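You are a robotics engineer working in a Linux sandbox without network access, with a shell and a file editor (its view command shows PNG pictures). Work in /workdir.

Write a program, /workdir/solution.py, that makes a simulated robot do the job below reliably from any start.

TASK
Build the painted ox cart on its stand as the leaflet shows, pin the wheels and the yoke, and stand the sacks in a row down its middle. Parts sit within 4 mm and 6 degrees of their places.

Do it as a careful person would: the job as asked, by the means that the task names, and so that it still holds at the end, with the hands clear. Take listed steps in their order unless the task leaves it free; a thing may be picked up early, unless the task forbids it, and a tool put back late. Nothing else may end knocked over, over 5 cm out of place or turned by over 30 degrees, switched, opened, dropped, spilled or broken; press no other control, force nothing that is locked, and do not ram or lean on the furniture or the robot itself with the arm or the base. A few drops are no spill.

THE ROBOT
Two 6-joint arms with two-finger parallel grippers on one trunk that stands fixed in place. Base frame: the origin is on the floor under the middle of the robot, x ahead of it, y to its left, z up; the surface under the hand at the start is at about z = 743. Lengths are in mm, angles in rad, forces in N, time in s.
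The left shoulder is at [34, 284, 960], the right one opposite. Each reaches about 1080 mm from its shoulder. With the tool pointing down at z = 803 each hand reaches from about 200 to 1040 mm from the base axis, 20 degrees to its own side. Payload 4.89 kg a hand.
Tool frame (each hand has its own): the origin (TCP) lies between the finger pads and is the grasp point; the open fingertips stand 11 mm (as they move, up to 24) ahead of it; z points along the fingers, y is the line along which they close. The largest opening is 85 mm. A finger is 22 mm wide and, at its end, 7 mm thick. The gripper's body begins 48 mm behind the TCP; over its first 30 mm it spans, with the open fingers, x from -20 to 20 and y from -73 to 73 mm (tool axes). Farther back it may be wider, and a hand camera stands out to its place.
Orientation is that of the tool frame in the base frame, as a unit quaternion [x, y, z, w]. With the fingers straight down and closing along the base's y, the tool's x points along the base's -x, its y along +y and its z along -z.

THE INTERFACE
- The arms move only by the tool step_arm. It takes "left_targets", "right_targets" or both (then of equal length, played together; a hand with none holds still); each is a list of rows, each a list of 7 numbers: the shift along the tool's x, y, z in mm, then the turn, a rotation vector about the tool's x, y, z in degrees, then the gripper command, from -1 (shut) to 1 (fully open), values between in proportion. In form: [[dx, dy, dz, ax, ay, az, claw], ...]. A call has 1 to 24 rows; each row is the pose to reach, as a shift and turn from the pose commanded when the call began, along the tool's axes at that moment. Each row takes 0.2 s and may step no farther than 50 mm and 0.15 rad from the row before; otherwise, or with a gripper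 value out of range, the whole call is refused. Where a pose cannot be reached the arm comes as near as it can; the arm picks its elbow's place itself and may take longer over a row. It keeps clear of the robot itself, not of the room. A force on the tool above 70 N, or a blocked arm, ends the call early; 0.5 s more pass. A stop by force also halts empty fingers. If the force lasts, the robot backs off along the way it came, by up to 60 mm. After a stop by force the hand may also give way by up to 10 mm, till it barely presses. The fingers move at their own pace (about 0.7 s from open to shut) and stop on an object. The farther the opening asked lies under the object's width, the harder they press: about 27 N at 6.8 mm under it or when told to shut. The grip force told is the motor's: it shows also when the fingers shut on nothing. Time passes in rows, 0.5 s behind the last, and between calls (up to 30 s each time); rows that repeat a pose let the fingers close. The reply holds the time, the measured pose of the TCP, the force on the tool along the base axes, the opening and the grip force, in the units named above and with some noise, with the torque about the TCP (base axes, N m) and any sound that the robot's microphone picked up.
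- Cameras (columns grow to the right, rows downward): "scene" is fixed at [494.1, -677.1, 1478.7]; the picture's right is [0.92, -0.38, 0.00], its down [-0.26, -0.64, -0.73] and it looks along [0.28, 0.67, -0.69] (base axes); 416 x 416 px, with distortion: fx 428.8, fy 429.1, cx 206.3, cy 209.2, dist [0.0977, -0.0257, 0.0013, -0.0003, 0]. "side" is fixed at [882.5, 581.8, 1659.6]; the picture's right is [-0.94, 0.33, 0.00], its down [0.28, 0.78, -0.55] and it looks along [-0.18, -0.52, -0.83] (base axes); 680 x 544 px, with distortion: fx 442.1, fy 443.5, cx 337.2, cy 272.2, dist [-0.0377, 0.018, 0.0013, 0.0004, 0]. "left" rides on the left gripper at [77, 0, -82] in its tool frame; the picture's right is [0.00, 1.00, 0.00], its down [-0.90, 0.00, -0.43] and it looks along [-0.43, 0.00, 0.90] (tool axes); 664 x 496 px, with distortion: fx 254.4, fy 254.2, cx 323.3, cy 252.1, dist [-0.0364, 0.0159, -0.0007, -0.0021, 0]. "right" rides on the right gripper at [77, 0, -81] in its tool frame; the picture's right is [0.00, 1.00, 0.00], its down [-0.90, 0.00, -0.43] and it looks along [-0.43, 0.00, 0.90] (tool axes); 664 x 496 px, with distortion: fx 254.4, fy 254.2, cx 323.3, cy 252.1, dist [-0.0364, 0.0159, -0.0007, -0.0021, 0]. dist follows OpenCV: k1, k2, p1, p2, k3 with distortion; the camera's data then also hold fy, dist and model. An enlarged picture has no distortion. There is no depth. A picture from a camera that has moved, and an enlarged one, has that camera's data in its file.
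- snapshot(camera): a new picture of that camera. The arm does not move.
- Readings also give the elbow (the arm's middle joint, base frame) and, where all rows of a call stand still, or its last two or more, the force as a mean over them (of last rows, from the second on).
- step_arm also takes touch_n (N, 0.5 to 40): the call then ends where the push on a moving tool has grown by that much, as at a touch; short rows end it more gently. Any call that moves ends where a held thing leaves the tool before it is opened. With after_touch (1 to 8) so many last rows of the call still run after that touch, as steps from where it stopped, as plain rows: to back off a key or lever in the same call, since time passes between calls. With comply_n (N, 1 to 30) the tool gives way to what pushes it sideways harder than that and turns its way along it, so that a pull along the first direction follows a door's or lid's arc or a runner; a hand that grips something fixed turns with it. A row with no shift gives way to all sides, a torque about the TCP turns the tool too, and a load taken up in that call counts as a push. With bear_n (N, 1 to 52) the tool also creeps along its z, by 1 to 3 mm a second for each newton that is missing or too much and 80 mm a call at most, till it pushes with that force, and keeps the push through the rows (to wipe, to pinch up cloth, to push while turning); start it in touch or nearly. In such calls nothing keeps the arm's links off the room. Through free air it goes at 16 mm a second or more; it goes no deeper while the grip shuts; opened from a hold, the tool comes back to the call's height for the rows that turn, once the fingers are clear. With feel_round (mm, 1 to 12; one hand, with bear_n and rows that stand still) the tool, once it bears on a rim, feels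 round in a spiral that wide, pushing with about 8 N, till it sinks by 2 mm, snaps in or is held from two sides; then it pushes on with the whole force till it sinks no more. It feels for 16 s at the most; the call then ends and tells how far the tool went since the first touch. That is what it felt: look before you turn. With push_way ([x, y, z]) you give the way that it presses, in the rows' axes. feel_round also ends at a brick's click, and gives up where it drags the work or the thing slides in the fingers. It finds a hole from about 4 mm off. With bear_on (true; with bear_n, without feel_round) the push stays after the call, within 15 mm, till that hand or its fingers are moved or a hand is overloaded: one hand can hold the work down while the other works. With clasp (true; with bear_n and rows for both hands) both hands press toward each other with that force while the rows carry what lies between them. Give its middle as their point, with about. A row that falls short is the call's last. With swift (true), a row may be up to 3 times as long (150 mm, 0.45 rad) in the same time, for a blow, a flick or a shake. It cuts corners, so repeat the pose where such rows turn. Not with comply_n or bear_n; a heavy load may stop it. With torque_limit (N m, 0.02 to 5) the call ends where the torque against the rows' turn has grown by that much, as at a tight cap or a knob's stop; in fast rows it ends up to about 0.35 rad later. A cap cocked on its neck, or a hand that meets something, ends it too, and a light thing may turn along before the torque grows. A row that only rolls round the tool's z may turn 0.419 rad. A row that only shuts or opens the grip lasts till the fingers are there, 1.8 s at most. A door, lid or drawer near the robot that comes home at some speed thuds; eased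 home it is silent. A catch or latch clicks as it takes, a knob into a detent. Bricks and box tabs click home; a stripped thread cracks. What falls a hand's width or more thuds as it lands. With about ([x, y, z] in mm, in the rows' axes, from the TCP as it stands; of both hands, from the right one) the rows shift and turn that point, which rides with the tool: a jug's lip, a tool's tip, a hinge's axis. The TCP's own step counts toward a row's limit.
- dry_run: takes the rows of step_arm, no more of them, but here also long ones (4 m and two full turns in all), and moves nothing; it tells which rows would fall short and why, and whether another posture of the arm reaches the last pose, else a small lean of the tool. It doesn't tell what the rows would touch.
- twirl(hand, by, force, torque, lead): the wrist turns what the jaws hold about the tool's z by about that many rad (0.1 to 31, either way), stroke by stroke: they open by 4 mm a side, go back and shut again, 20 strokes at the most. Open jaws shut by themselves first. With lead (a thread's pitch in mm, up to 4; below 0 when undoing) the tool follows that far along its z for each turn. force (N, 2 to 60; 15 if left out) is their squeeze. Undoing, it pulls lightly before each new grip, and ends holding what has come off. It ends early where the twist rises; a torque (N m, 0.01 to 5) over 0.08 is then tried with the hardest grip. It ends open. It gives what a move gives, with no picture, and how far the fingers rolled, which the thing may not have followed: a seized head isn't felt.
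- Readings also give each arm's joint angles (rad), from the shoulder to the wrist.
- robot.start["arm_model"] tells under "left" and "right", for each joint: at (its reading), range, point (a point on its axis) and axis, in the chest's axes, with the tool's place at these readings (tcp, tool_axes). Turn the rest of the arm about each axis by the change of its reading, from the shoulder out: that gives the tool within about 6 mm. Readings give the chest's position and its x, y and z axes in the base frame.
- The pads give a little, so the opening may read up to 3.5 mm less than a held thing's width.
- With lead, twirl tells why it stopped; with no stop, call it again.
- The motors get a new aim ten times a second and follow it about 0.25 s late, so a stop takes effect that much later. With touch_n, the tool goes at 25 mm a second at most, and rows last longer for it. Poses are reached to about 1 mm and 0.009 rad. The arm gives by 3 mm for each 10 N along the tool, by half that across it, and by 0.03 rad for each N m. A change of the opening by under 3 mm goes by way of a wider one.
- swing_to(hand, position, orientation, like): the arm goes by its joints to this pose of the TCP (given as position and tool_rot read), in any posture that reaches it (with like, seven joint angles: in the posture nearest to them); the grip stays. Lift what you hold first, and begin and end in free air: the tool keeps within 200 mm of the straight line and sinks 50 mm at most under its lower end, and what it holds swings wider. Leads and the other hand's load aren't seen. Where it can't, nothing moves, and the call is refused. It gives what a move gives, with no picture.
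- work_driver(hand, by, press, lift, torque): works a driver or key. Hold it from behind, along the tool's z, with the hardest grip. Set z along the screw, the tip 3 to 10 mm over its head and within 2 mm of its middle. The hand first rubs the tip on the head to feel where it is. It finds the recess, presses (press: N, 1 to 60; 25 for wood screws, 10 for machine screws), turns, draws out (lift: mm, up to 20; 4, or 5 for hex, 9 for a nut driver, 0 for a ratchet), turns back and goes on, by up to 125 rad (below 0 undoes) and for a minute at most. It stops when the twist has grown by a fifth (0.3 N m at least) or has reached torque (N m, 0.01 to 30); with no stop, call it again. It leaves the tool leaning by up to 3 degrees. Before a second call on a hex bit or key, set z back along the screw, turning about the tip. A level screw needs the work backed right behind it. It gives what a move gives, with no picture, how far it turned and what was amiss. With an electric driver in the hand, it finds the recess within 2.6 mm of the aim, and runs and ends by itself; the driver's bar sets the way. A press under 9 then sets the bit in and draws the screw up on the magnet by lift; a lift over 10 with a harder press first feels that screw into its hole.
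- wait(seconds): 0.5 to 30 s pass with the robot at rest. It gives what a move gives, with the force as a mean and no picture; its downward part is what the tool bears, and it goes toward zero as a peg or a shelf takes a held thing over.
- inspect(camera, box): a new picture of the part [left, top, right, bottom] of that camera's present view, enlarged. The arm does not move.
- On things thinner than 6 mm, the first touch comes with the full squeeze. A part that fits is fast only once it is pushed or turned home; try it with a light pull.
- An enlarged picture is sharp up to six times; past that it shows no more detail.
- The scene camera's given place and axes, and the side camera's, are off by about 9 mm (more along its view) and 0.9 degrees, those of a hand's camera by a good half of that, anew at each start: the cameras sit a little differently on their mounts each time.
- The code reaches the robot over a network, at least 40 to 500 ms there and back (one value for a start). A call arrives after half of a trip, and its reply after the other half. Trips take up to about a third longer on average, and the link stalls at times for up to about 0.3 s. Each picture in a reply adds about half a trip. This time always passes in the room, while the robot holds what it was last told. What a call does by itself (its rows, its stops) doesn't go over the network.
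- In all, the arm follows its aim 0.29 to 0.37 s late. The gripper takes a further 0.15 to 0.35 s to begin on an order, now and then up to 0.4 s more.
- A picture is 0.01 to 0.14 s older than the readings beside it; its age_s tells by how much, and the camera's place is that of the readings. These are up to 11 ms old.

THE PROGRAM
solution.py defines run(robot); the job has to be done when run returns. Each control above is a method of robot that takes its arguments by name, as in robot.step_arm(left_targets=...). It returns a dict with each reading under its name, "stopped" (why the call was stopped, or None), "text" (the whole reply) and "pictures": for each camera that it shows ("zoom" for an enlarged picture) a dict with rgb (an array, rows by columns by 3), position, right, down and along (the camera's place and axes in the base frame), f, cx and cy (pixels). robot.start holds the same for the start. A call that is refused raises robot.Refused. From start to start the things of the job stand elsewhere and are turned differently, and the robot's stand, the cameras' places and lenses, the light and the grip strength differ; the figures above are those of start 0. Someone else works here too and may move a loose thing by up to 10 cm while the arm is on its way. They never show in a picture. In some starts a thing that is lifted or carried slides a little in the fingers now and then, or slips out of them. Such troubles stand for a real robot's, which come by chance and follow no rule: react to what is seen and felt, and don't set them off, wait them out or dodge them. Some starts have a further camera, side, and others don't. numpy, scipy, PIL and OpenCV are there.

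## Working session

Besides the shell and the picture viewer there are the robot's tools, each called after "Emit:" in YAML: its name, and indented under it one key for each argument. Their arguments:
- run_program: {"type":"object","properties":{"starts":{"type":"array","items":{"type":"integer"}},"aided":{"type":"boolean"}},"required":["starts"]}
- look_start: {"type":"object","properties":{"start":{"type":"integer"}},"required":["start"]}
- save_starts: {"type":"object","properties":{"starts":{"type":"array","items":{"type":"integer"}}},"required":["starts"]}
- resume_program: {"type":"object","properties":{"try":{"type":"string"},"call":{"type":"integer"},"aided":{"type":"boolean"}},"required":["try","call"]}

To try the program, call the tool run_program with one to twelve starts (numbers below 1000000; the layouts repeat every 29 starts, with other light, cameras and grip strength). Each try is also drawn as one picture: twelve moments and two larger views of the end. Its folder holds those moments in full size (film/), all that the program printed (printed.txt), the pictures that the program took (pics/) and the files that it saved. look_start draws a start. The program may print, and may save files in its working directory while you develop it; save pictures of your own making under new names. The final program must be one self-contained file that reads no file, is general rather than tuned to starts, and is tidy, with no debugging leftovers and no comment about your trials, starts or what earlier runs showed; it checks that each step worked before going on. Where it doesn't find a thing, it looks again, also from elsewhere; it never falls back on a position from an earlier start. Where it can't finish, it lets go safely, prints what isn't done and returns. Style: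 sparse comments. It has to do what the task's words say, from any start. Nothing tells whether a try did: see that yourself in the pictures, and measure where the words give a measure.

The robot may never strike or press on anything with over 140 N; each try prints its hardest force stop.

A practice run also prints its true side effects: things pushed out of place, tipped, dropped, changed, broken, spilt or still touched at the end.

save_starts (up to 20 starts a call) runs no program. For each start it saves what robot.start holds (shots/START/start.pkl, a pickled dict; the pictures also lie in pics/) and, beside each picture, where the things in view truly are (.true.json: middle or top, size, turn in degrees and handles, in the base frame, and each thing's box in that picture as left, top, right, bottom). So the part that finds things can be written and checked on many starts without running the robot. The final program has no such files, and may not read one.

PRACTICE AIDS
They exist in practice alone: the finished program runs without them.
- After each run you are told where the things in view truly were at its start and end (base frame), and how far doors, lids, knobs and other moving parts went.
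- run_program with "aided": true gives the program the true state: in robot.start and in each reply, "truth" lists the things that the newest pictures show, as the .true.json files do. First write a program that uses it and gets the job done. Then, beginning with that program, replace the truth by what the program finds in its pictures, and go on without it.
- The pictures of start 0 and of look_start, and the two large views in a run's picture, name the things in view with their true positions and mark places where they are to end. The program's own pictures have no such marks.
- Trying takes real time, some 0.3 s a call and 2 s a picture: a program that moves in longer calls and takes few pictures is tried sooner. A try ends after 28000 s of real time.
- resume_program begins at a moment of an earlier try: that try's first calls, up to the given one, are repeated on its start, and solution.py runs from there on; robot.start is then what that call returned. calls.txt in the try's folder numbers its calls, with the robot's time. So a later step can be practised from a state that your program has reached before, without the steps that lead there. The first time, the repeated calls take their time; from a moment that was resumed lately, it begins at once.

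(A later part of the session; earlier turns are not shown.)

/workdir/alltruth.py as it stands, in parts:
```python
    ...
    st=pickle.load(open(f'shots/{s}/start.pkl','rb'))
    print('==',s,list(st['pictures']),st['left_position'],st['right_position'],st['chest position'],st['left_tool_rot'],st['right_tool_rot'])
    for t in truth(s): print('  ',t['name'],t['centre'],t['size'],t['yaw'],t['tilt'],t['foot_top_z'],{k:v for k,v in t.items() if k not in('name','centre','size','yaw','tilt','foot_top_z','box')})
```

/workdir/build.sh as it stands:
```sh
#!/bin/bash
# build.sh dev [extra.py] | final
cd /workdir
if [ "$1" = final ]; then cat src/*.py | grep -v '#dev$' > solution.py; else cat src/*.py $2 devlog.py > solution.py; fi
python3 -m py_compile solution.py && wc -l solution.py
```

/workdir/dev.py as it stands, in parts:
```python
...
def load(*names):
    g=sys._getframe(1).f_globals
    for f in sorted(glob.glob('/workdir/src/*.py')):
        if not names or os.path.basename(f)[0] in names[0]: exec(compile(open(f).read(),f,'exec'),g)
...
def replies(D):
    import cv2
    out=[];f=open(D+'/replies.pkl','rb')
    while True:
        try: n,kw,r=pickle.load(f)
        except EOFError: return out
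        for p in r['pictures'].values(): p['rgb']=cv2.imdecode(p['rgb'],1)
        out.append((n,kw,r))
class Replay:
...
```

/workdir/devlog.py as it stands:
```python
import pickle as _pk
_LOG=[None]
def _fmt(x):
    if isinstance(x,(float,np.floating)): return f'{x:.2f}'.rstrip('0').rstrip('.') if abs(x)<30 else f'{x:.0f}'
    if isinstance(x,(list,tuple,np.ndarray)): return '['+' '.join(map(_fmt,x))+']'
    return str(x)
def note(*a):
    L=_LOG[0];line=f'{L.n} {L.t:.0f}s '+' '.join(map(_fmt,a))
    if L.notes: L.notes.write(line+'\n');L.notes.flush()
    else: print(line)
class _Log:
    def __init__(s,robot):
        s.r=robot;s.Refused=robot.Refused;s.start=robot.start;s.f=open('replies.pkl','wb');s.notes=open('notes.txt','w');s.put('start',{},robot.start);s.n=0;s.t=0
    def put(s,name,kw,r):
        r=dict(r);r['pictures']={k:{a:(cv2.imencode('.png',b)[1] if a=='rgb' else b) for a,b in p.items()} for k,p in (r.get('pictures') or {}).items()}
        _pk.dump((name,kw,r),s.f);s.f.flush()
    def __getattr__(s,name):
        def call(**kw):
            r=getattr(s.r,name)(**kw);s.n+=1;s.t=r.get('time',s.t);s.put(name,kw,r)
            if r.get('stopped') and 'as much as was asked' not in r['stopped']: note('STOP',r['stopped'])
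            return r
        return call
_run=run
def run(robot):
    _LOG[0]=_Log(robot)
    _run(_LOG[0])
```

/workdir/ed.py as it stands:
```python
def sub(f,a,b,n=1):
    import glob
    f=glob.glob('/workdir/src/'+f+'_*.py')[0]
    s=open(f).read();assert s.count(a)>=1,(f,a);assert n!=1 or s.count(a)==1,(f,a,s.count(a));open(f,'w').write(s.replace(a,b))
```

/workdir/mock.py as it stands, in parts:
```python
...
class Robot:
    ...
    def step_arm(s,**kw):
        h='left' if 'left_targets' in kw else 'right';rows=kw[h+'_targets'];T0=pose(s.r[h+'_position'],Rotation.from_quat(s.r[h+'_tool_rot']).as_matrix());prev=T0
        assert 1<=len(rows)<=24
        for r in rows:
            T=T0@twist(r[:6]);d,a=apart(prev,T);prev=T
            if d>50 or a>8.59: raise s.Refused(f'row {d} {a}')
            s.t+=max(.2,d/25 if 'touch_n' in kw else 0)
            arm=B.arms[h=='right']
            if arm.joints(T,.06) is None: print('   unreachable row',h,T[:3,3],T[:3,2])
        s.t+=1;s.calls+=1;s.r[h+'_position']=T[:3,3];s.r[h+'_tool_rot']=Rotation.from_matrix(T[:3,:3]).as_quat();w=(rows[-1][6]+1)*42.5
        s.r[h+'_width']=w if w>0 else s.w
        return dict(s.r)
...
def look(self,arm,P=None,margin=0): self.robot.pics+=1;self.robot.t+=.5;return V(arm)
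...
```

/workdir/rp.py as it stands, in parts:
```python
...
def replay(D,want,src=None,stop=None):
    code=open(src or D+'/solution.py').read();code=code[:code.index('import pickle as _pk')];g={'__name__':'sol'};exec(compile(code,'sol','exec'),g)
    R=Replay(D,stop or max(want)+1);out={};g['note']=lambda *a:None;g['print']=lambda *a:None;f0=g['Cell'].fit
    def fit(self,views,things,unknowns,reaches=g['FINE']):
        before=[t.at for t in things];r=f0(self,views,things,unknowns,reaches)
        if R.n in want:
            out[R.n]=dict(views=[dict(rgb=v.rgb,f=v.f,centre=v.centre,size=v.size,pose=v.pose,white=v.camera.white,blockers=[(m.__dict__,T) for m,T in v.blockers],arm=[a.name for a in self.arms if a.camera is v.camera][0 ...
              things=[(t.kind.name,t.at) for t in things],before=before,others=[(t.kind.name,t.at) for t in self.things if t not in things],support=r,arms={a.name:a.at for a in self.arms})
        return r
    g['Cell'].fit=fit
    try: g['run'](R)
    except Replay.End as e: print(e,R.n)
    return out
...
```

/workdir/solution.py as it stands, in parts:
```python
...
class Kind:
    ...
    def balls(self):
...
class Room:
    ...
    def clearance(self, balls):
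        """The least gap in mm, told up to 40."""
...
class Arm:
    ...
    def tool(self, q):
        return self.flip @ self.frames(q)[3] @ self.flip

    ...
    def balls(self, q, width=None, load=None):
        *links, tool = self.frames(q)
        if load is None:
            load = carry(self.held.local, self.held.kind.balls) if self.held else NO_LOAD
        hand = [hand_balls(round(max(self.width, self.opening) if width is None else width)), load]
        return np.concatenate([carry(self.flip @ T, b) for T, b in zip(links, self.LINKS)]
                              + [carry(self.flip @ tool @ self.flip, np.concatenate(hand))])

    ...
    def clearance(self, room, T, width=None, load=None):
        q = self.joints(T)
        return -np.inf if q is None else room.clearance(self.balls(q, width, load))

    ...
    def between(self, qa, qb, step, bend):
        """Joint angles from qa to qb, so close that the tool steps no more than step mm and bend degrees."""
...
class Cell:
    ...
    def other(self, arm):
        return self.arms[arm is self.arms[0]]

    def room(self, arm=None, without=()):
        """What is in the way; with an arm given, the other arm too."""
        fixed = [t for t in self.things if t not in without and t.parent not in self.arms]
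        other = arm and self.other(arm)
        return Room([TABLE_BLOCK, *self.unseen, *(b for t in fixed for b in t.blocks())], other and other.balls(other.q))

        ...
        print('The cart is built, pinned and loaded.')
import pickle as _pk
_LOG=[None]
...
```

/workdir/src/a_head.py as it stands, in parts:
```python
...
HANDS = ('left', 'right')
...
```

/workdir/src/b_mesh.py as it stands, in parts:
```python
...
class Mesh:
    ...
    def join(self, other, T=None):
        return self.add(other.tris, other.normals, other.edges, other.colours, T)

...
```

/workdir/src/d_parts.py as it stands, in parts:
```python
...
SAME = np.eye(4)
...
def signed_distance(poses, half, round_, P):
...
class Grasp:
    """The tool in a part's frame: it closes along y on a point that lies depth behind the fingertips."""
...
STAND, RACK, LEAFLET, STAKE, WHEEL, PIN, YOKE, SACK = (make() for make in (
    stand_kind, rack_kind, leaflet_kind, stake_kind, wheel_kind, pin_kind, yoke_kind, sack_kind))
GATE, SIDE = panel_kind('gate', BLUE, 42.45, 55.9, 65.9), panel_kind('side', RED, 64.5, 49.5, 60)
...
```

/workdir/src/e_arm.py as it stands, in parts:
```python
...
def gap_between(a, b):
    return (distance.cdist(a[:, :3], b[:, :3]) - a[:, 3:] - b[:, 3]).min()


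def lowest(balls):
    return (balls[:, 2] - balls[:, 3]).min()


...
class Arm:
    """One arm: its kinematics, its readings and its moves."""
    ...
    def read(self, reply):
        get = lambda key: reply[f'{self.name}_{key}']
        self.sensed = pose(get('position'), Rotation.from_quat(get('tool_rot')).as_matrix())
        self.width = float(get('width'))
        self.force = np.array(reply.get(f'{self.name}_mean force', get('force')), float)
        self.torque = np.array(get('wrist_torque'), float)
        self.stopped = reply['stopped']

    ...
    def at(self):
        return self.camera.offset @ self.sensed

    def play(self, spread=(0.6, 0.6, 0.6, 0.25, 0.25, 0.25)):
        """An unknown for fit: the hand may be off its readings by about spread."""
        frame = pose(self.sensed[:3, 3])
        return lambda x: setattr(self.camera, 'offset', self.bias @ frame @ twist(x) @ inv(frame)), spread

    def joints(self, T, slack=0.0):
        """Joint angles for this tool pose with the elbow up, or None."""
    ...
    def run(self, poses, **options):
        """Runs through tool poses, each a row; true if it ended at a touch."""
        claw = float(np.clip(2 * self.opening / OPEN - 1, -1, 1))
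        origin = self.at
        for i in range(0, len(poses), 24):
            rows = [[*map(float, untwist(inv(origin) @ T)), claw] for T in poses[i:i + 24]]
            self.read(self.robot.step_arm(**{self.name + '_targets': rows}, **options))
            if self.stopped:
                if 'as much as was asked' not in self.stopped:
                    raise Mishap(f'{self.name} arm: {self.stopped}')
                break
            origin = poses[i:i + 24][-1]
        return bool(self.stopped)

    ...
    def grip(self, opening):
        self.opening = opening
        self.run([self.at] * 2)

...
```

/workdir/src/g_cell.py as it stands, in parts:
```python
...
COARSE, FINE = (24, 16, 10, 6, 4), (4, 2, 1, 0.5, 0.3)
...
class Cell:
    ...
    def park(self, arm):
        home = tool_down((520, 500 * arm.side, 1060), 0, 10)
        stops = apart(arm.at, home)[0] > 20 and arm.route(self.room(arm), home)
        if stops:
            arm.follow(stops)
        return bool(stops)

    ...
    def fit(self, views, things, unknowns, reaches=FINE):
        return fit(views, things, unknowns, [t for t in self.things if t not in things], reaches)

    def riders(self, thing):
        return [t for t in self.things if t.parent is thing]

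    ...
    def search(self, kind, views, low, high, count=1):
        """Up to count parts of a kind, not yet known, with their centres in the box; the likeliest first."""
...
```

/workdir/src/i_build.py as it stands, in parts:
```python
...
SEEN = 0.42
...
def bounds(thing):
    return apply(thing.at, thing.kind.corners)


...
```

View /workdir/runs/012_start0/film.png

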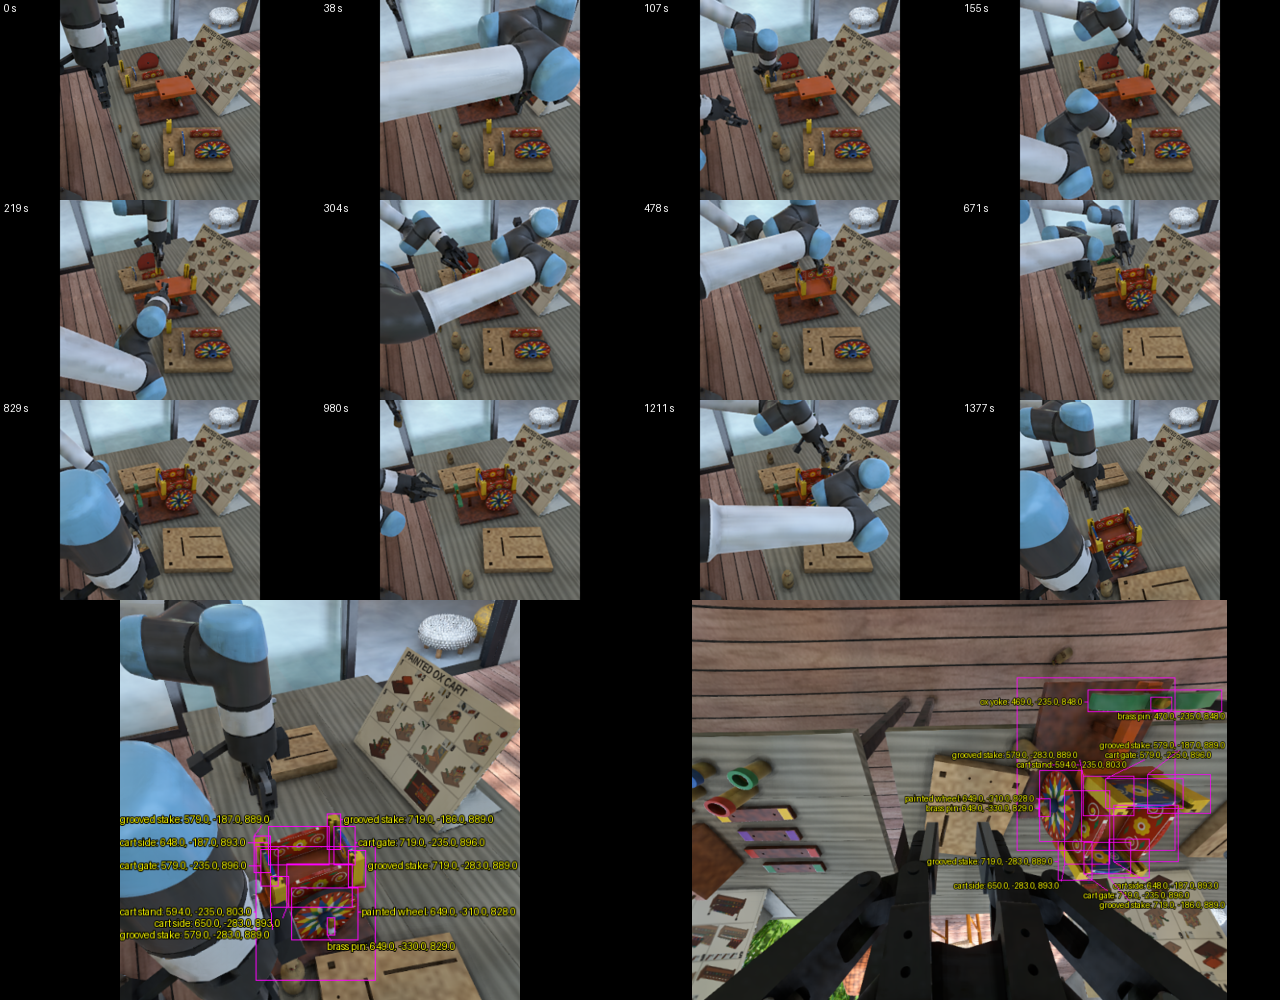

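```bash
cd /workdir && cat > calls.py <<'E'
"""calls.py RUN a b : readings of calls a..b"""
from dev import *;load()
L=replies(sys.argv[1])
class R: start=L[0][2]
A={h:Arm(R,h) for h in HANDS}
for i in range(int(sys.argv[2]),min(int(sys.argv[3])+1,len(L))):
    n,kw,r=L[i]
    if 'left_position' not in r: print(i,n,kw);continue
    h='left' if 'left_targets' in kw else 'right';a=A[h];a.read(r)
    j=np.array(r[h+'_joint angles']);q=a.q
    print(i,round(r['time']),n,h,len(kw.get(h+'_targets',[])),{k:v for k,v in kw.items() if 'targets' not in k},a.at[:3,3].round(1),'z',a.at[:3,2],'w',a.width,'F',a.force,(r['stopped'] or '')[:60])
    if os.environ.get('J'): print('      joints',j,'model',q)
E
J=1 ./py calls.py runs/012_start0 588 604
```

```text
588 inspect {'camera': 'right', 'box': [36, 0, 664, 468]}
589 1342 step_arm left 24 {} [ 832.1  253.4 1077.6] z [ 0.38  0.01 -0.92] w 39.2 F [ 0.5 -0.4 -0.4] 
      joints [ 0.05  0.51  0.    1.23  2.13  1.61 -0.06] model [ 0.05  0.51  1.23  2.13  1.61 -0.06]
590 1346 step_arm left 15 {} [ 886.1    1.5 1023.2] z [ 0.49 -0.08 -0.87] w 39.2 F [ 0.2 -0.1  0. ] 
      joints [0.35 0.87 0.   0.82 2.2  1.67 0.18] model [0.35 0.87 0.82 2.2  1.67 0.18]
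591 1349 step_arm right 11 {} [ 859.  -179.  1061.9] z [ 0.15  0.82 -0.55] w 24.1 F [-0.9 -0.1 -0.1] 
      joints [-0.12  0.7   0.    1.13  1.92  0.59 -1.46] model [-0.12  0.7   1.13  1.92  0.59 -1.46]
592 inspect {'camera': 'left', 'box': [106, 153, 523, 464]}
593 inspect {'camera': 'right', 'box': [238, 177, 407, 303]}
594 1352 step_arm right 17 {} [763.5  -9.5 971.9] z [ 0.14  0.17 -0.97] w 24.1 F [0.6 0.6 0.3] 
      joints [ 0.33  0.7   0.    1.12  2.01  1.46 -1.71] model [ 0.33  0.7   1.12  2.01  1.45 -1.71]
595 inspect {'camera': 'right', 'box': [147, 0, 645, 372]}
596 1357 step_arm right 19 {} [667.2 -95.4 929.9] z [ 0.67  0.55 -0.51] w 28.8 F [22.7  8.  54.3] 
      joints [ 0.13  0.57  0.    2.09  3.62  1.1  -0.38] model [ 0.13  0.57  2.09  3.62  1.1  -0.38]
597 inspect {'camera': 'right', 'box': [106, 0, 574, 350]}
598 1359 step_arm right 18 {} [673.2 -89.4 924.6] z [ 0.64  0.51 -0.57] w 36.4 F [ 3.5  1.7 -8.7] stopped in row 4 (right hand): the force on the tool passed 
      joints [ 0.15  0.55  0.    2.06  3.51  1.15 -0.32] model [ 0.15  0.55  2.06  3.51  1.15 -0.32]
599 1364 step_arm right 19 {} [ 508.3 -497.1 1059.8] z [ 0.17  0.01 -0.98] w 23.9 F [0.2 0.4 0.1] 
      joints [-0.52 -0.21  0.    2.02  1.96  1.48 -0.49] model [-0.52 -0.21  2.02  1.96  1.48 -0.49]
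600 1368 step_arm left 24 {} [ 726.2 -174.6  946.9] z [ 0.47 -0.28 -0.83] w 39.2 F [ 0.6 -1.   3.3] stopped in row 18 (left hand): the force on the tool passed 
      joints [0.58 0.81 0.   1.18 2.57 1.6  0.05] model [0.58 0.81 1.18 2.57 1.6  0.05]
601 1372 step_arm left 12 {} [ 595.9 -159.3  941. ] z [ 0.01  0.01 -1.  ] w 38.7 F [ 3.2  0.8 -2.2] 
      joints [0.66 0.77 0.   1.02 1.78 1.58 0.67] model [0.66 0.77 1.02 1.79 1.58 0.66]
602 1372 step_arm left 24 {'comply_n': 30, 'touch_n': 4} [ 596.3 -159.1  940.6] z [ 0.01  0.01 -1.  ] w 38.7 F [ 1.5  0.5 -3.2] stopped in row 2 (left hand): the force on the tool changed 
      joints [0.66 0.77 0.   1.02 1.78 1.58 0.66] model [0.66 0.77 1.02 1.79 1.58 0.66]
603 1374 step_arm left 2 {} [ 596.4 -159.   941.4] z [ 0.01  0.01 -1.  ] w 63.5 F [ 1.26  0.35 -0.26] 
      joints [0.66 0.77 0.   1.02 1.78 1.58 0.67] model [0.66 0.77 1.02 1.79 1.58 0.66]
604 1377 step_arm left 9 {'comply_n': 30} [ 595.  -159.6 1006.1] z [ 0.01  0.01 -1.  ] w 63.5 F [ 0.6  0.3 -0.7] 
      joints [0.66 0.74 0.   0.9  1.64 1.58 0.67] model [0.66 0.74 0.9  1.64 1.58 0.66]
```

```bash
cd /workdir && cat > /tmp/s4.py <<'E'
from dev import *
D='runs/012_start0'
code=open(D+'/solution.py').read();code=code[:code.index('import pickle as _pk')];g={'__name__':'sol'};exec(compile(code,'sol','exec'),g)
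R=Replay(D,600);g['note']=lambda *a:None;g['print']=lambda *a:None
f0=g['Arm'].follow;B=[None];i0=g['Builder'].__init__
def init(s,r): B[0]=s;i0(s,r)
g['Builder'].__init__=init
rec=[]
def follow(s,stops):
    b=B[0];room=b.room(s)
    rec.append(dict(n=R.n+1,arm=s.name,stops=stops,things=[(t.kind.name,t.at,t.parent in b.arms) for t in b.things],width=max(s.width,s.opening),other=b.other(s).at))
    if R.n>=589:
        qs=[q for a,c in zip(stops,stops[1:]) for q in s.between(a,c,20,6.5)]
        print(R.n+1,s.name,'stand',b.stand.at[:3,3],len(stops),[round(room.clearance(s.balls(q))) for q in qs],[s.tool(q)[:3,3].round().tolist() for q in qs[::3]])
    return f0(s,stops)
g['Arm'].follow=follow
try: g['run'](R)
except Replay.End as e: print(e,R.n)
pickle.dump(rec,open('/tmp/follow.pkl','wb'))
E
time ./py /tmp/s4.py
```

```text
591 right stand [848.63   5.96 863.02] 2 [40, 40, 40, 40, 40, 40, 40, 40, 40, 40, 40, 40, 40] [[728.0, -138.0, 910.0], [775.0, -147.0, 934.0], [814.0, -157.0, 969.0], [842.0, -168.0, 1011.0], [859.0, -178.0, 1060.0]]
594 right stand [848.63   5.96 863.02] 2 [40, 40, 40, 40, 40, 33, 20, 13, 3, -11, -13, -24, -34, -35, -40, -54, -70, -78, -88, -102] [[852.0, -163.0, 1052.0], [832.0, -121.0, 1023.0], [813.0, -85.0, 1001.0], [793.0, -53.0, 985.0], [774.0, -25.0, 975.0], [756.0, 1.0, 974.0], [738.0, 26.0, 979.0]]
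596 right stand [848.63   5.96 863.02] 2 [-34, -29, -23, -13, -6, -7, -6, -4, 3, 12, 22, 35, 37, 34, 39] [[768.0, -13.0, 960.0], [773.0, -27.0, 929.0], [763.0, -44.0, 909.0], [737.0, -64.0, 898.0], [697.0, -84.0, 899.0]]
598 right stand [848.63   5.96 863.02] 2 [40, 38, 33, 32, 32, 32, 31, 31, 28, 27, 28, 29, 37, 29] [[677.0, -85.0, 922.0], [696.0, -53.0, 904.0], [701.0, -20.0, 897.0], [694.0, 13.0, 906.0], [676.0, 48.0, 933.0]]
599 right stand [848.63   5.96 863.02] 2 [40, 40, 40, 40, 40, 40, 40, 40, 40, 40, 40, 40, 40, 40, 40, 40, 40, 40, 40, 40, 40, 40, 40, 40, 40, 40, 40, 40] [[680.0, -106.0, 929.0], [696.0, -160.0, 943.0], [702.0, -214.0, 957.0], [699.0, -267.0, 971.0], [688.0, -318.0, 985.0], [668.0, -365.0, 1000.0], [640.0, -408.0, 1015.0], [605.0, -446.0, 1030.0], [565.0, -477.0, 1045.0], [520.0, -500.0, 1060.0]]
600 left stand [848.63   5.96 863.02] 3 [40, 40, 40, 40, 40, 40, 39, 33, 32, 37, 40, 40, 40, 40, 40, 40, 40, 40, 40, 40, 40, 40, 40, 40, 39, 30] [[887.0, 1.0, 1036.0], [878.0, -13.0, 1052.0], [852.0, -55.0, 1019.0], [820.0, -94.0, 987.0], [785.0, -129.0, 955.0], [745.0, -161.0, 924.0], [702.0, -189.0, 894.0], [656.0, -212.0, 866.0], [607.0, -231.0, 840.0]]
end of log 600
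real	2m51.932s
user	2m48.394s
sys	0m0.697s
```

```bash
cd /workdir; grep -e 'sight wheel' -e 'grip 2[5-9]' -e 'touch on' runs/012*/notes.txt | cut -c1-150; ./py calls.py runs/012_start0 241 248 | cut -c1-190;  ./py calls.py runs/012_start0 265 272 | cut -c1-190; ./py - <<'E'
from dev import *
L=replies('runs/012_start0');print(L[271][2]['text'][:900]);print(np.array(L[271][1]['right_targets'])[:5])
E
```

```text
241 504s sight wheel [0.87] [0.02 0.8 1 0.11 0.15 0.01]
244 510s grip 27.8 [-0.34 -0.2 -0.76 -0.1 -0.15 0.04] [-0.23 0.03 0.26]
265 546s sight wheel [0.85] [-0 -1.24 -0.16 -0.12 -0.3 0]
268 552s grip 27.7 [0.38 -0.05 -0.18 0.04 0.08 -0.03] [-0.35 -0.76 0.32]
278 575s sight wheel [0.69] [1.5 1.07 0.01 0.02 -0.14 -1.14]
281 581s grip 27.7 [-1.03 -0.49 -2.32 0.17 0.21 -0.11] [-0.44 0.19 4.07]
241 inspect {'camera': 'left', 'box': [135, 80, 504, 356]}
242 505 step_arm left 3 {'comply_n': 30} [823.2 379.3 859.1] z [-0.04 -0.82 -0.57] w 39.8 F [-0.1  0.2 -0.8] 
243 508 step_arm left 12 {'comply_n': 30, 'touch_n': 5} [821.8 340.8 831.9] z [-0.04 -0.82 -0.57] w 39.8 F [0.  0.4 0.7] 
244 510 step_arm left 2 {} [821.8 340.9 832. ] z [-0.04 -0.82 -0.57] w 27.8 F [-0.23  0.03  0.26] 
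245 512 step_arm left 6 {'comply_n': 30, 'touch_n': 15} [821.7 340.9 859. ] z [-0.04 -0.82 -0.57] w 27.8 F [ 0.   0.3 -1.2] 
246 514 step_arm left 4 {'comply_n': 30} [821.6 340.9 889.7] z [-0.04 -0.82 -0.57] w 27.8 F [ 0.4  0.  -0.7] 
247 518 step_arm left 18 {} [870.1 150.4 874.2] z [-0.12 -0.81 -0.57] w 27.8 F [ 0.8 -0.4 -1.8] 
248 521 step_arm right 10 {} [723.5 117.1 995.1] z [ 0.66 -0.01 -0.75] w 18.1 F [-0.3  1.   0.9] 
265 inspect {'camera': 'right', 'box': [157, 114, 498, 369]}
266 547 step_arm right 3 {'comply_n': 30} [ 807.5 -404.   859.8] z [ 0.29  0.76 -0.58] w 40.1 F [-0.2  0.9  0. ] 
267 550 step_arm right 12 {'comply_n': 30, 'touch_n': 5} [ 821.9 -367.8  831.7] z [ 0.3   0.76 -0.58] w 40.1 F [ 0.7 -0.4 -1. ] 
268 552 step_arm right 2 {} [ 821.7 -368.2  831.8] z [ 0.3   0.76 -0.58] w 27.7 F [-0.35 -0.76  0.32] 
269 554 step_arm right 6 {'comply_n': 30, 'touch_n': 15} [ 821.8 -367.7  859.5] z [ 0.3   0.76 -0.58] w 27.7 F [-0.3 -0.2 -0.5] 
270 556 step_arm right 4 {'comply_n': 30} [ 821.6 -368.5  889.3] z [ 0.3   0.76 -0.58] w 28.3 F [0.6 0.  0. ] 
271 557 step_arm right 20 {} [ 822.9 -369.4  896.3] z [ 0.3   0.76 -0.58] w 0.0 F [ 0.9  0.  -0.2] stopped in row 3 (right hand): the held thing left the tool;
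272 559 step_arm right 2 {} [ 822.7 -368.9  897.4] z [ 0.3   0.76 -0.58] w 40.0 F [-0.3   0.07  0.01] 
time: 556.8
left_position: [871.8, 157.9, 878.6]
left_tool_rot: [-0.573, 0.667, -0.311, -0.36]
left_force: [-0.7, 0.5, -0.5]
left_wrist_torque: [-0.02, 0.04, -0.02]
left_width: 40.3
left_grasp_force: 0.1
left_joint angles: [-0.087, 1.049, 0.0, 0.853, 1.555, 0.618, 1.152]
left_elbow: [427.2, 445.8, 1171.9]
right_position: [822.9, -369.4, 896.3]
right_tool_rot: [-0.501, 0.733, 0.259, 0.379]
right_force: [0.9, 0.0, -0.2]
right_wrist_torque: [0.07, 0.01, 0.0]
right_width: 0.0
right_grasp_force: 21.4
right_joint angles: [-0.382, 0.723, 0.0, 1.508, 2.218, 0.616, -1.588]
right_elbow: [325.5, -518.0, 1281.2]
right joints allow a turn about the tool's z of: [4.538, -1.396]
chest position: [0.2, -0.4, 960.0]
chest axes: [[1.0, -0.0001, -0.0004], [0.0001, 1.0, 0.0003], [0.0004, -0.0003, 1.0]]
stopped in row 3 (right hand): the held thing left the tool; the commanded pose is now the measured one
[[ -9.05  -0.81  -6.42  -0.     0.     0.    -1.  ]
 [-18.15  -1.39 -12.86  -0.     0.     0.    -1.  ]
 [-36.47  -1.91 -25.83  -0.    -0.     0.    -1.  ]
 [-54.91  -1.52 -38.88  -0.    -0.     0.    -1.  ]
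 [-73.46  -0.23 -52.    -0.    -0.     0.    -1.  ]]
```

```bash
cd /workdir && python3 - <<'E'
from ed import sub
sub('e','''    def clearance(self, balls):
        """The least gap in mm, told up to 40."""
        gap = 40.0
        reach = balls[:, 3:] + gap
        near = ((balls[:, :3] - reach < self.high[:, None]) & (balls[:, :3] + reach > self.low[:, None])).all(2)
        i, j = near.any(1), near.any(0)
        if i.any():
            gaps = signed_distance(self.poses[i], self.half[i], self.round[i], balls[j, :3]) - balls[j, 3]
            gap = min(gap, gaps.min())
        return gap if self.balls is None else min(gap, gap_between(balls, self.balls) - 12)
''','''    def gaps(self, balls):
        """The gap to each block and, last, to the other arm, in mm and told up to 40."""
        gaps = np.full(len(self.poses) + 1, 40.0)
        reach = balls[:, 3:] + 40
        near = ((balls[:, :3] - reach < self.high[:, None]) & (balls[:, :3] + reach > self.low[:, None])).all(2)
        i, j = np.flatnonzero(near.any(1)), near.any(0)
        if len(i):
            gaps[i] = (signed_distance(self.poses[i], self.half[i], self.round[i], balls[j, :3]) - balls[j, 3]).min(1)
        if self.balls is not None:
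            gaps[-1] = gap_between(balls, self.balls) - 12
        return np.minimum(gaps, 40)

    def clearance(self, balls):
        return self.gaps(balls).min()
''')
sub('e','''        ends = [(self.tool(q), room.clearance(self.balls(q)), lowest(self.balls(q))) for q in (qa, qb)]
''','''        ends = [(self.tool(q), room.gaps(self.balls(q)), lowest(self.balls(q))) for q in (qa, qb)]
        if ends[1][1].min() < -1 or ends[1][1][-1] < 5:
            return None
''')
sub('e','''                need = min([margin] + [gap - 1.5 + 0.1 * np.linalg.norm(p - E[:3, 3]) for E, gap, _ in ends])
''','''                need = np.min([gaps - 1.5 + 0.1 * np.linalg.norm(p - E[:3, 3]) for E, gaps, _ in ends], 0)
''')
sub('e',"if lowest(balls) < floor or room.clearance(balls) < need:","if lowest(balls) < floor or np.any(room.gaps(balls) < np.minimum(need, margin)):")
sub('e','''    def clearance(self, room, T, width=None, load=None):
        q = self.joints(T)
        return -np.inf if q is None else room.clearance(self.balls(q, width, load))

''','')
sub('g',"        room = self.room()\n        solids = [(t.kind.mesh","        room = self.room(arm if other.held else None)\n        solids = [(t.kind.mesh")
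sub('d','''        edge = 11.0 if tilt == 0 else 6.0
        grasps.append(Grasp((0, 0, 18), tilt, 28, (6 - edge * s) / c,''','''        edge = 11.0 if tilt == 0 else 7 * s + 1
        grasps.append(Grasp((0, 0, 18), tilt, 28, (7 - edge * s) / c,''')
# landmarks
sub('i','''    def gauge(self, arm, seat, watchers, reaches=FINE):
''','''    def walls(self, seat):
        """The parts that hide the cart's bed round this seat, and so have to tell where the cart is."""
        return [t for t in self.riders(seat.parent) if seat.kind is SACK and t.kind in (STAKE, GATE, SIDE)]

    def gauge(self, arm, seat, watchers, reaches=FINE):
''')
sub('i','''        views = [self.look(each, P, 14) for each in watchers]
        guides = [guide for guide, _ in self.guides(seat)]
''','''        guides, walls = [guide for guide, _ in self.guides(seat)], self.walls(seat)
        views = [self.look(each, P, 55 if walls else 14) for each in watchers]
''')
sub('i',"return self.fit(views, [part, holder, *guides], unknowns, reaches)","return self.fit(views, [part, holder, *guides, *walls], unknowns, reaches)")
sub('i',"        if support[1] < SEEN:\n            holder.local, part.local","        if np.mean(sorted(support[1:])[-3:]) < SEEN:\n            holder.local, part.local")
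sub('i','''        views = [self.look(each, bounds(part), 22) for each in watchers]
''','''        walls = self.walls(seat)
        views = [self.look(each, bounds(part), 55 if walls else 22) for each in watchers]
''')
sub('i',"support = self.fit(views, [part, holder], unknowns + [each.play() for each in watchers])","support = self.fit(views, [part, holder, *walls], unknowns + [each.play() for each in watchers])")
sub('i',"if min(support) < SEEN or holder is self.stand","if min(support[0], max(support[1:])) < SEEN or holder is self.stand")
sub('j','''                arm.grip(40)
        while self.doubts:
''','''                arm.grip(40)
            if arm.bumped:
                arm.bumped = False
                self.doubts += [t for t in self.things if t.kind in (STAND, RACK)]
            if arm.held and self.doubts:
                self.park(arm)
        while self.doubts:
''')
sub('e',"        self.bias = SAME\n","        self.bias, self.bumped = SAME, False\n")
sub('e','''                if 'as much as was asked' not in self.stopped:
''','''                if 'as much as was asked' not in self.stopped:
                    self.bumped = 'left the tool' not in self.stopped
''')
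E
./build.sh dev; time ./py mock.py 0 1 8 12 2>&1 | tail -20
```

```text
2043 solution.py
0 The cart is built, pinned and loaded.
   robot 947s calls 288 pics 137 picks 17 cpu 30s
1 The cart is built, pinned and loaded.
   robot 1061s calls 322 pics 143 picks 19 cpu 79s
8     draw nearer inf [-44.  -0.  -0.]
The cart is built, pinned and loaded.
   robot 1008s calls 304 pics 141 picks 18 cpu 35s
12 The cart is built, pinned and loaded.
   robot 952s calls 291 pics 137 picks 17 cpu 30s
real	2m54.316s
user	2m50.429s
sys	0m1.761s
```

```bash
cd /workdir; cat > summ.py <<'E'
"""summ.py RUNPREFIX : short summary of each try"""
import sys,glob,re
for d in sorted(glob.glob(f'runs/{sys.argv[1]}*')):
    L=open(d+'/notes.txt').read().splitlines();P=[l for l in open(d+'/printed.txt').read().splitlines()];k=0
    print('##',d,L[-1].split()[:2],P[-1][:90] if P else '')
    cur='';hold=None
    for l in L:
        w=l.split()
        if w[2]=='==': cur=' '.join(w[3:6]);continue
        if w[2]=='mishap': print('  ',w[0],w[1],cur,'|',P[k][14:130] if k<len(P) else '?');k+=1
        elif w[2]=='insert' and w[3]!='0': print('  ',w[0],cur,'| insert',w[3],l[l.index('short'):l.index('then')])
        elif w[2]=='gauge':
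            h=[float(x) for x in re.search(r'in hand \[(.*?)\]',l)[1].split()];s=re.search(r'\[(.*?)\]',l)[1]
            if hold!=cur and (max(map(abs,h[:3]))>2.6 or max(map(abs,h[3:]))>3 or float(s.split()[0])<.5 or w[3]=='1'): print('  ',w[0],cur,'| gauge',w[3],s,h);hold=cur
        elif w[2] in('looked','examine') and int(w[0])>45 or w[2] in('draw','slid','touch'): print('  ',l[:170])
        elif w[2]=='review':
            s=float(w[4]);v=[float(x) for x in re.search(r'\[(.*?)\]',l)[1].split()]
            if s<.5 or max(map(abs,v[:3]))>2 or max(map(abs,v[3:5]))>3: print('  ',l[:150])
E
```

```text
(no output)
```

Emit:
run_program:
  starts: [1,8,12,5]

```text
start 1: the program ran to its end; ended at 907 s after 381 calls; force stops 0; side effects: none; picture: runs/013_start1/film.png
truly, at the start (base frame, mm): cart stand middle [750.0, 10.0, 803.0], turned -90.0 degrees; painted wheel middle [873.0, 337.0, 816.0], turned -7.0 degrees; brass pin middle [946.0, 122.0, 749.0], turned -175.0 degrees; cart side middle [859.0, 236.0, 791.0], turned -7.0 degrees; cart gate middle [767.0, 293.0, 794.0], turned -97.0 degrees; painted wheel middle [902.0, -304.0, 816.0], turned -169.0 degrees; brass pin middle [747.0, -299.0, 770.0], turned -78.0 degrees; cart side middle [880.0, -204.0, 791.0], turned 12.0 degrees; cart gate middle [793.0, -267.0, 794.0], turned -78.0 degrees; grooved stake middle [725.0, 374.0, 801.0], turned -97.0 degrees; grooved stake middle [706.0, 225.0, 801.0], turned -97.0 degrees; grooved stake middle [727.0, -204.0, 801.0], turned 102.0 degrees; grooved stake middle [757.0, -351.0, 801.0], turned 102.0 degrees; ox yoke middle [568.0, 147.0, 756.0], turned -80.0 degrees; brass pin middle [949.0, 46.0, 749.0], turned 33.0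 degrees; little coffee sack middle [658.0, -182.0, 784.0], turned 172.0 degrees
truly, at the end (base frame, mm): cart stand middle [750.0, 11.0, 803.0], turned -90.0 degrees; painted wheel middle [805.0, 86.0, 827.0], turned 14.0 degrees; brass pin middle [805.0, 107.0, 829.0], turned -19.0 degrees; cart side middle [805.0, 59.0, 893.0], turned 1.0 degrees; cart gate middle [875.0, 11.0, 896.0], turned 90.0 degrees; painted wheel middle [805.0, -64.0, 827.0], turned -179.0 degrees; brass pin middle [746.0, -298.0, 770.0], turned -78.0 degrees; cart side middle [806.0, -36.0, 893.0], turned 0.0 degrees; cart gate middle [735.0, 11.0, 896.0], turned 90.0 degrees; grooved stake middle [735.0, -37.0, 889.0], turned 0.0 degrees; grooved stake middle [735.0, 59.0, 889.0], turned -92.0 degrees; grooved stake middle [875.0, 60.0, 889.0], turned 180.0 degrees; grooved stake middle [875.0, -37.0, 889.0], turned 90.0 degrees; ox yoke middle [568.0, 147.0, 756.0], turned -80.0 degrees; brass pin middle [949.0, 46.0, 749.0], turned 33.0 degrees; little coffee sack middle [658.0, -182.0, 784.0], turned 172.0 degrees
Trying again: the pin does not sit right.
Trying again: no way is found to bring a pin to its place.
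Trying again: no way is found to bring a pin to its place.
Trying again: no way is found to bring a pin to its place.
Trying again: no way is found to bring a pin to its place.
Trying again: no way is found to bring a pin to its place.
Trying again: no way is found to bring a pin to its place.
Trying again: no way is found to bring a pin to its place.
Trying again: no way is found to bring a pin to its place.
Trying again: no way is found to bring a pin to its place.
Trying again: no way is found to bring a pin to its place.
Trying again: no way is found to bring a pin to its place.
Trying again: no way is found to bring a pin to its place.
Trying again: no way is found to bring a pin to its place.
Not done: wheel pin, wheel pin, yoke, yoke pin, sack, sack, sack

start 8: the program ran to its end; ended at 1100 s after 515 calls; force stops 0; side effects: none; picture: runs/013_start8/film.png
truly, at the start (base frame, mm): cart stand middle [799.0, 13.0, 803.0], turned -91.0 degrees; painted wheel middle [866.0, 331.0, 816.0], turned 3.0 degrees; brass pin middle [551.0, 226.0, 749.0], turned -79.0 degrees; cart side middle [869.0, 229.0, 791.0], turned 3.0 degrees; cart gate middle [769.0, 269.0, 794.0], turned -87.0 degrees; painted wheel middle [870.0, -289.0, 816.0], turned 174.0 degrees; brass pin middle [722.0, -240.0, 770.0], turned -95.0 degrees; cart side middle [878.0, -187.0, 791.0], turned -5.0 degrees; cart gate middle [776.0, -223.0, 794.0], turned -95.0 degrees; grooved stake middle [714.0, 342.0, 801.0], turned -87.0 degrees; grooved stake middle [720.0, 192.0, 801.0], turned -87.0 degrees; grooved stake middle [731.0, -144.0, 801.0], turned 85.0 degrees; grooved stake middle [717.0, -293.0, 801.0], turned 85.0 degrees; ox yoke middle [619.0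, 233.0, 756.0], turned -91.0 degrees; brass pin middle [566.0, 153.0, 749.0], turned 80.0 degrees; little coffee sack middle [582.0, 57.0, 784.0], turned 117.0 degrees
truly, at the end (base frame, mm): cart stand middle [759.0, 15.0, 803.0], turned -91.0 degrees; painted wheel middle [814.0, 89.0, 827.0], turned 1.0 degrees; brass pin middle [813.0, -81.0, 829.0], turned 178.0 degrees; cart side middle [814.0, 63.0, 893.0], turned -1.0 degrees; cart gate middle [884.0, 14.0, 896.0], turned 90.0 degrees; painted wheel middle [813.0, -61.0, 827.0], turned -180.0 degrees; brass pin middle [634.0, 16.0, 848.0], turned -9.0 degrees; cart side middle [814.0, -34.0, 893.0], turned 0.0 degrees; cart gate middle [743.0, 14.0, 896.0], turned -90.0 degrees; grooved stake middle [884.0, 62.0, 889.0], turned 179.0 degrees; grooved stake middle [744.0, 63.0, 889.0], turned -90.0 degrees; grooved stake middle [743.0, -33.0, 889.0], turned -1.0 degrees; grooved stake middle [883.0, -34.0, 889.0], turned 89.0 degrees; ox yoke middle [634.0, 16.0, 848.0], turned -91.0 degrees; brass pin middle [815.0, 110.0, 829.0], turned 4.0 degrees; little coffee sack middle [855.0, 14.0, 904.0], turned 130.0 degrees
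Trying again: the yoke met something on its way.
The cart is built, pinned and loaded.

start 12: the program ran to its end; ended at 914 s after 422 calls; force stops 0; side effects: none; picture: runs/013_start12/film.png
truly, at the start (base frame, mm): cart stand middle [693.0, -91.0, 803.0], turned 84.0 degrees; painted wheel middle [832.0, 212.0, 816.0], turned 1.0 degrees; brass pin middle [695.0, 306.0, 749.0], turned -2.0 degrees; cart side middle [830.0, 110.0, 791.0], turned 0.0 degrees; cart gate middle [732.0, 155.0, 794.0], turned -90.0 degrees; painted wheel middle [902.0, -415.0, 816.0], turned 177.0 degrees; brass pin middle [753.0, -372.0, 770.0], turned -93.0 degrees; cart side middle [906.0, -313.0, 791.0], turned -3.0 degrees; cart gate middle [806.0, -353.0, 794.0], turned -93.0 degrees; grooved stake middle [680.0, 230.0, 801.0], turned -90.0 degrees; grooved stake middle [680.0, 80.0, 801.0], turned -90.0 degrees; grooved stake middle [757.0, -275.0, 801.0], turned 87.0 degrees; grooved stake middle [750.0, -425.0, 801.0], turned 87.0 degrees; ox yoke middle [584.0, 198.0, 756.0], turned -104.0 degrees; brass pin middle [896.0, 290.0, 749.0], turned -6.0 degrees; little coffee sack middle [660.0, -285.0, 784.0], turned -7.0 degrees
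truly, at the end (base frame, mm): cart stand middle [693.0, -90.0, 803.0], turned 84.0 degrees; painted wheel middle [645.0, -10.0, 827.0], turned -5.0 degrees; brass pin middle [629.0, -180.0, 829.0], turned 129.0 degrees; cart side middle [642.0, -38.0, 893.0], turned -6.0 degrees; cart gate middle [568.0, -78.0, 896.0], turned -96.0 degrees; painted wheel middle [631.0, -160.0, 827.0], turned 174.0 degrees; brass pin middle [754.0, -373.0, 770.0], turned -93.0 degrees; cart side middle [633.0, -133.0, 893.0], turned -6.0 degrees; cart gate middle [708.0, -92.0, 896.0], turned 85.0 degrees; grooved stake middle [573.0, -31.0, 889.0], turned -97.0 degrees; grooved stake middle [563.0, -126.0, 889.0], turned -5.0 degrees; grooved stake middle [703.0, -140.0, 889.0], turned 84.0 degrees; grooved stake middle [712.0, -44.0, 889.0], turned 175.0 degrees; ox yoke middle [765.0, -222.0, 780.0], turned 81.0 degrees; brass pin middle [648.0, 11.0, 829.0], turned -29.0 degrees; little coffee sack middle [660.0, -285.0, 784.0], turned -7.0 degrees
Trying again: left arm: stopped in row 9 (left hand): the held thing left the tool; the commanded pose is now the measured one.
Trying again: the gate is not where it was.
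Trying again: right arm: stopped in row 7 (right hand): the held thing left the tool; the commanded pose is now the measured one.
Trying again: no way is found to bring a yoke to its place.
Trying again: no way is found to bring a yoke to its place.
Trying again: no way is found to bring a yoke to its place.
Trying again: no way is found to bring a yoke to its place.
Trying again: no way is found to bring a yoke to its place.
Trying again: no way is found to bring a yoke to its place.
Trying again: no way is found to bring a yoke to its place.
Trying again: no way is found to bring a yoke to its place.
Trying again: no way is found to bring a yoke to its place.
Trying again: no way is found to bring a yoke to its place.
Trying again: no way is found to bring a yoke to its place.
Trying again: no way is found to bring a yoke to its place.
Trying again: no way is found to bring a yoke to its place.
Not done: yoke, yoke pin, sack, sack, sack

start 5: the program ran to its end; ended at 1222 s after 505 calls; force stops 0; side effects: none; picture: runs/013_start5/film.png
truly, at the start (base frame, mm): cart stand middle [773.0, -23.0, 803.0], turned -89.0 degrees; painted wheel middle [831.0, 260.0, 816.0], turned 1.0 degrees; brass pin middle [752.0, 320.0, 749.0], turned 107.0 degrees; cart side middle [831.0, 157.0, 791.0], turned 1.0 degrees; cart gate middle [732.0, 201.0, 794.0], turned -89.0 degrees; painted wheel middle [824.0, -325.0, 816.0], turned -172.0 degrees; brass pin middle [669.0, -313.0, 770.0], turned -81.0 degrees; cart side middle [807.0, -224.0, 791.0], turned 9.0 degrees; cart gate middle [717.0, -283.0, 794.0], turned -81.0 degrees; grooved stake middle [680.0, 275.0, 801.0], turned -89.0 degrees; grooved stake middle [681.0, 125.0, 801.0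], turned -89.0 degrees; grooved stake middle [654.0, -217.0, 801.0], turned 99.0 degrees; grooved stake middle [677.0, -365.0, 801.0], turned 99.0 degrees; ox yoke middle [581.0, 239.0, 756.0], turned -123.0 degrees; brass pin middle [584.0, 86.0, 749.0], turned 86.0 degrees; little coffee sack middle [574.0, 3.0, 784.0], turned -158.0 degrees
truly, at the end (base frame, mm): cart stand middle [773.0, -23.0, 803.0], turned -89.0 degrees; painted wheel middle [831.0, 259.0, 816.0], turned 0.0 degrees; brass pin middle [752.0, 320.0, 749.0], turned 107.0 degrees; cart side middle [827.0, 26.0, 893.0], turned 1.0 degrees; cart gate middle [758.0, -23.0, 896.0], turned -90.0 degrees; painted wheel middle [830.0, -98.0, 827.0], turned 180.0 degrees; brass pin middle [668.0, -312.0, 770.0], turned -81.0 degrees; cart side middle [829.0, -70.0, 893.0], turned 1.0 degrees; cart gate middle [899.0, -21.0, 896.0], turned 91.0 degrees; grooved stake middle [758.0, 24.0, 889.0], turned -90.0 degrees; grooved stake middle [759.0, -72.0, 889.0], turned 1.0 degrees; grooved stake middle [898.0, 27.0, 889.0], turned -179.0 degrees; grooved stake middle [899.0, -69.0, 889.0], turned 91.0 degrees; ox yoke middle [581.0, 239.0, 756.0], turned -123.0 degrees; brass pin middle [584.0, 86.0, 749.0], turned 86.0 degrees; little coffee sack middle [574.0, 3.0, 784.0], turned -158.0 degrees
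Trying again: the side is not seen in the hand.
Trying again: left arm: stopped in row 6 (left hand): the held thing left the tool; the commanded pose is now the measured one.
Trying again: the wheel is not where it was.
Trying again: no wheel is found.
Trying again: no wheel is found.
Trying again: no way is found to bring a wheel to its place.
Trying again: no way is found to bring a wheel to its place.
Trying again: no way is found to bring a wheel to its place.
Trying again: no way is found to bring a wheel to its place.
Trying again: no way is found to bring a wheel to its place.
Trying again: no way is found to bring a wheel to its place.
Trying again: no way is found to bring a wheel to its place.
Trying again: no way is found to bring a wheel to its place.
Trying again: no way is found to bring a wheel to its place.
Not done: wheel, wheel pin, wheel pin, yoke, yoke pin, sack, sack, sack
```

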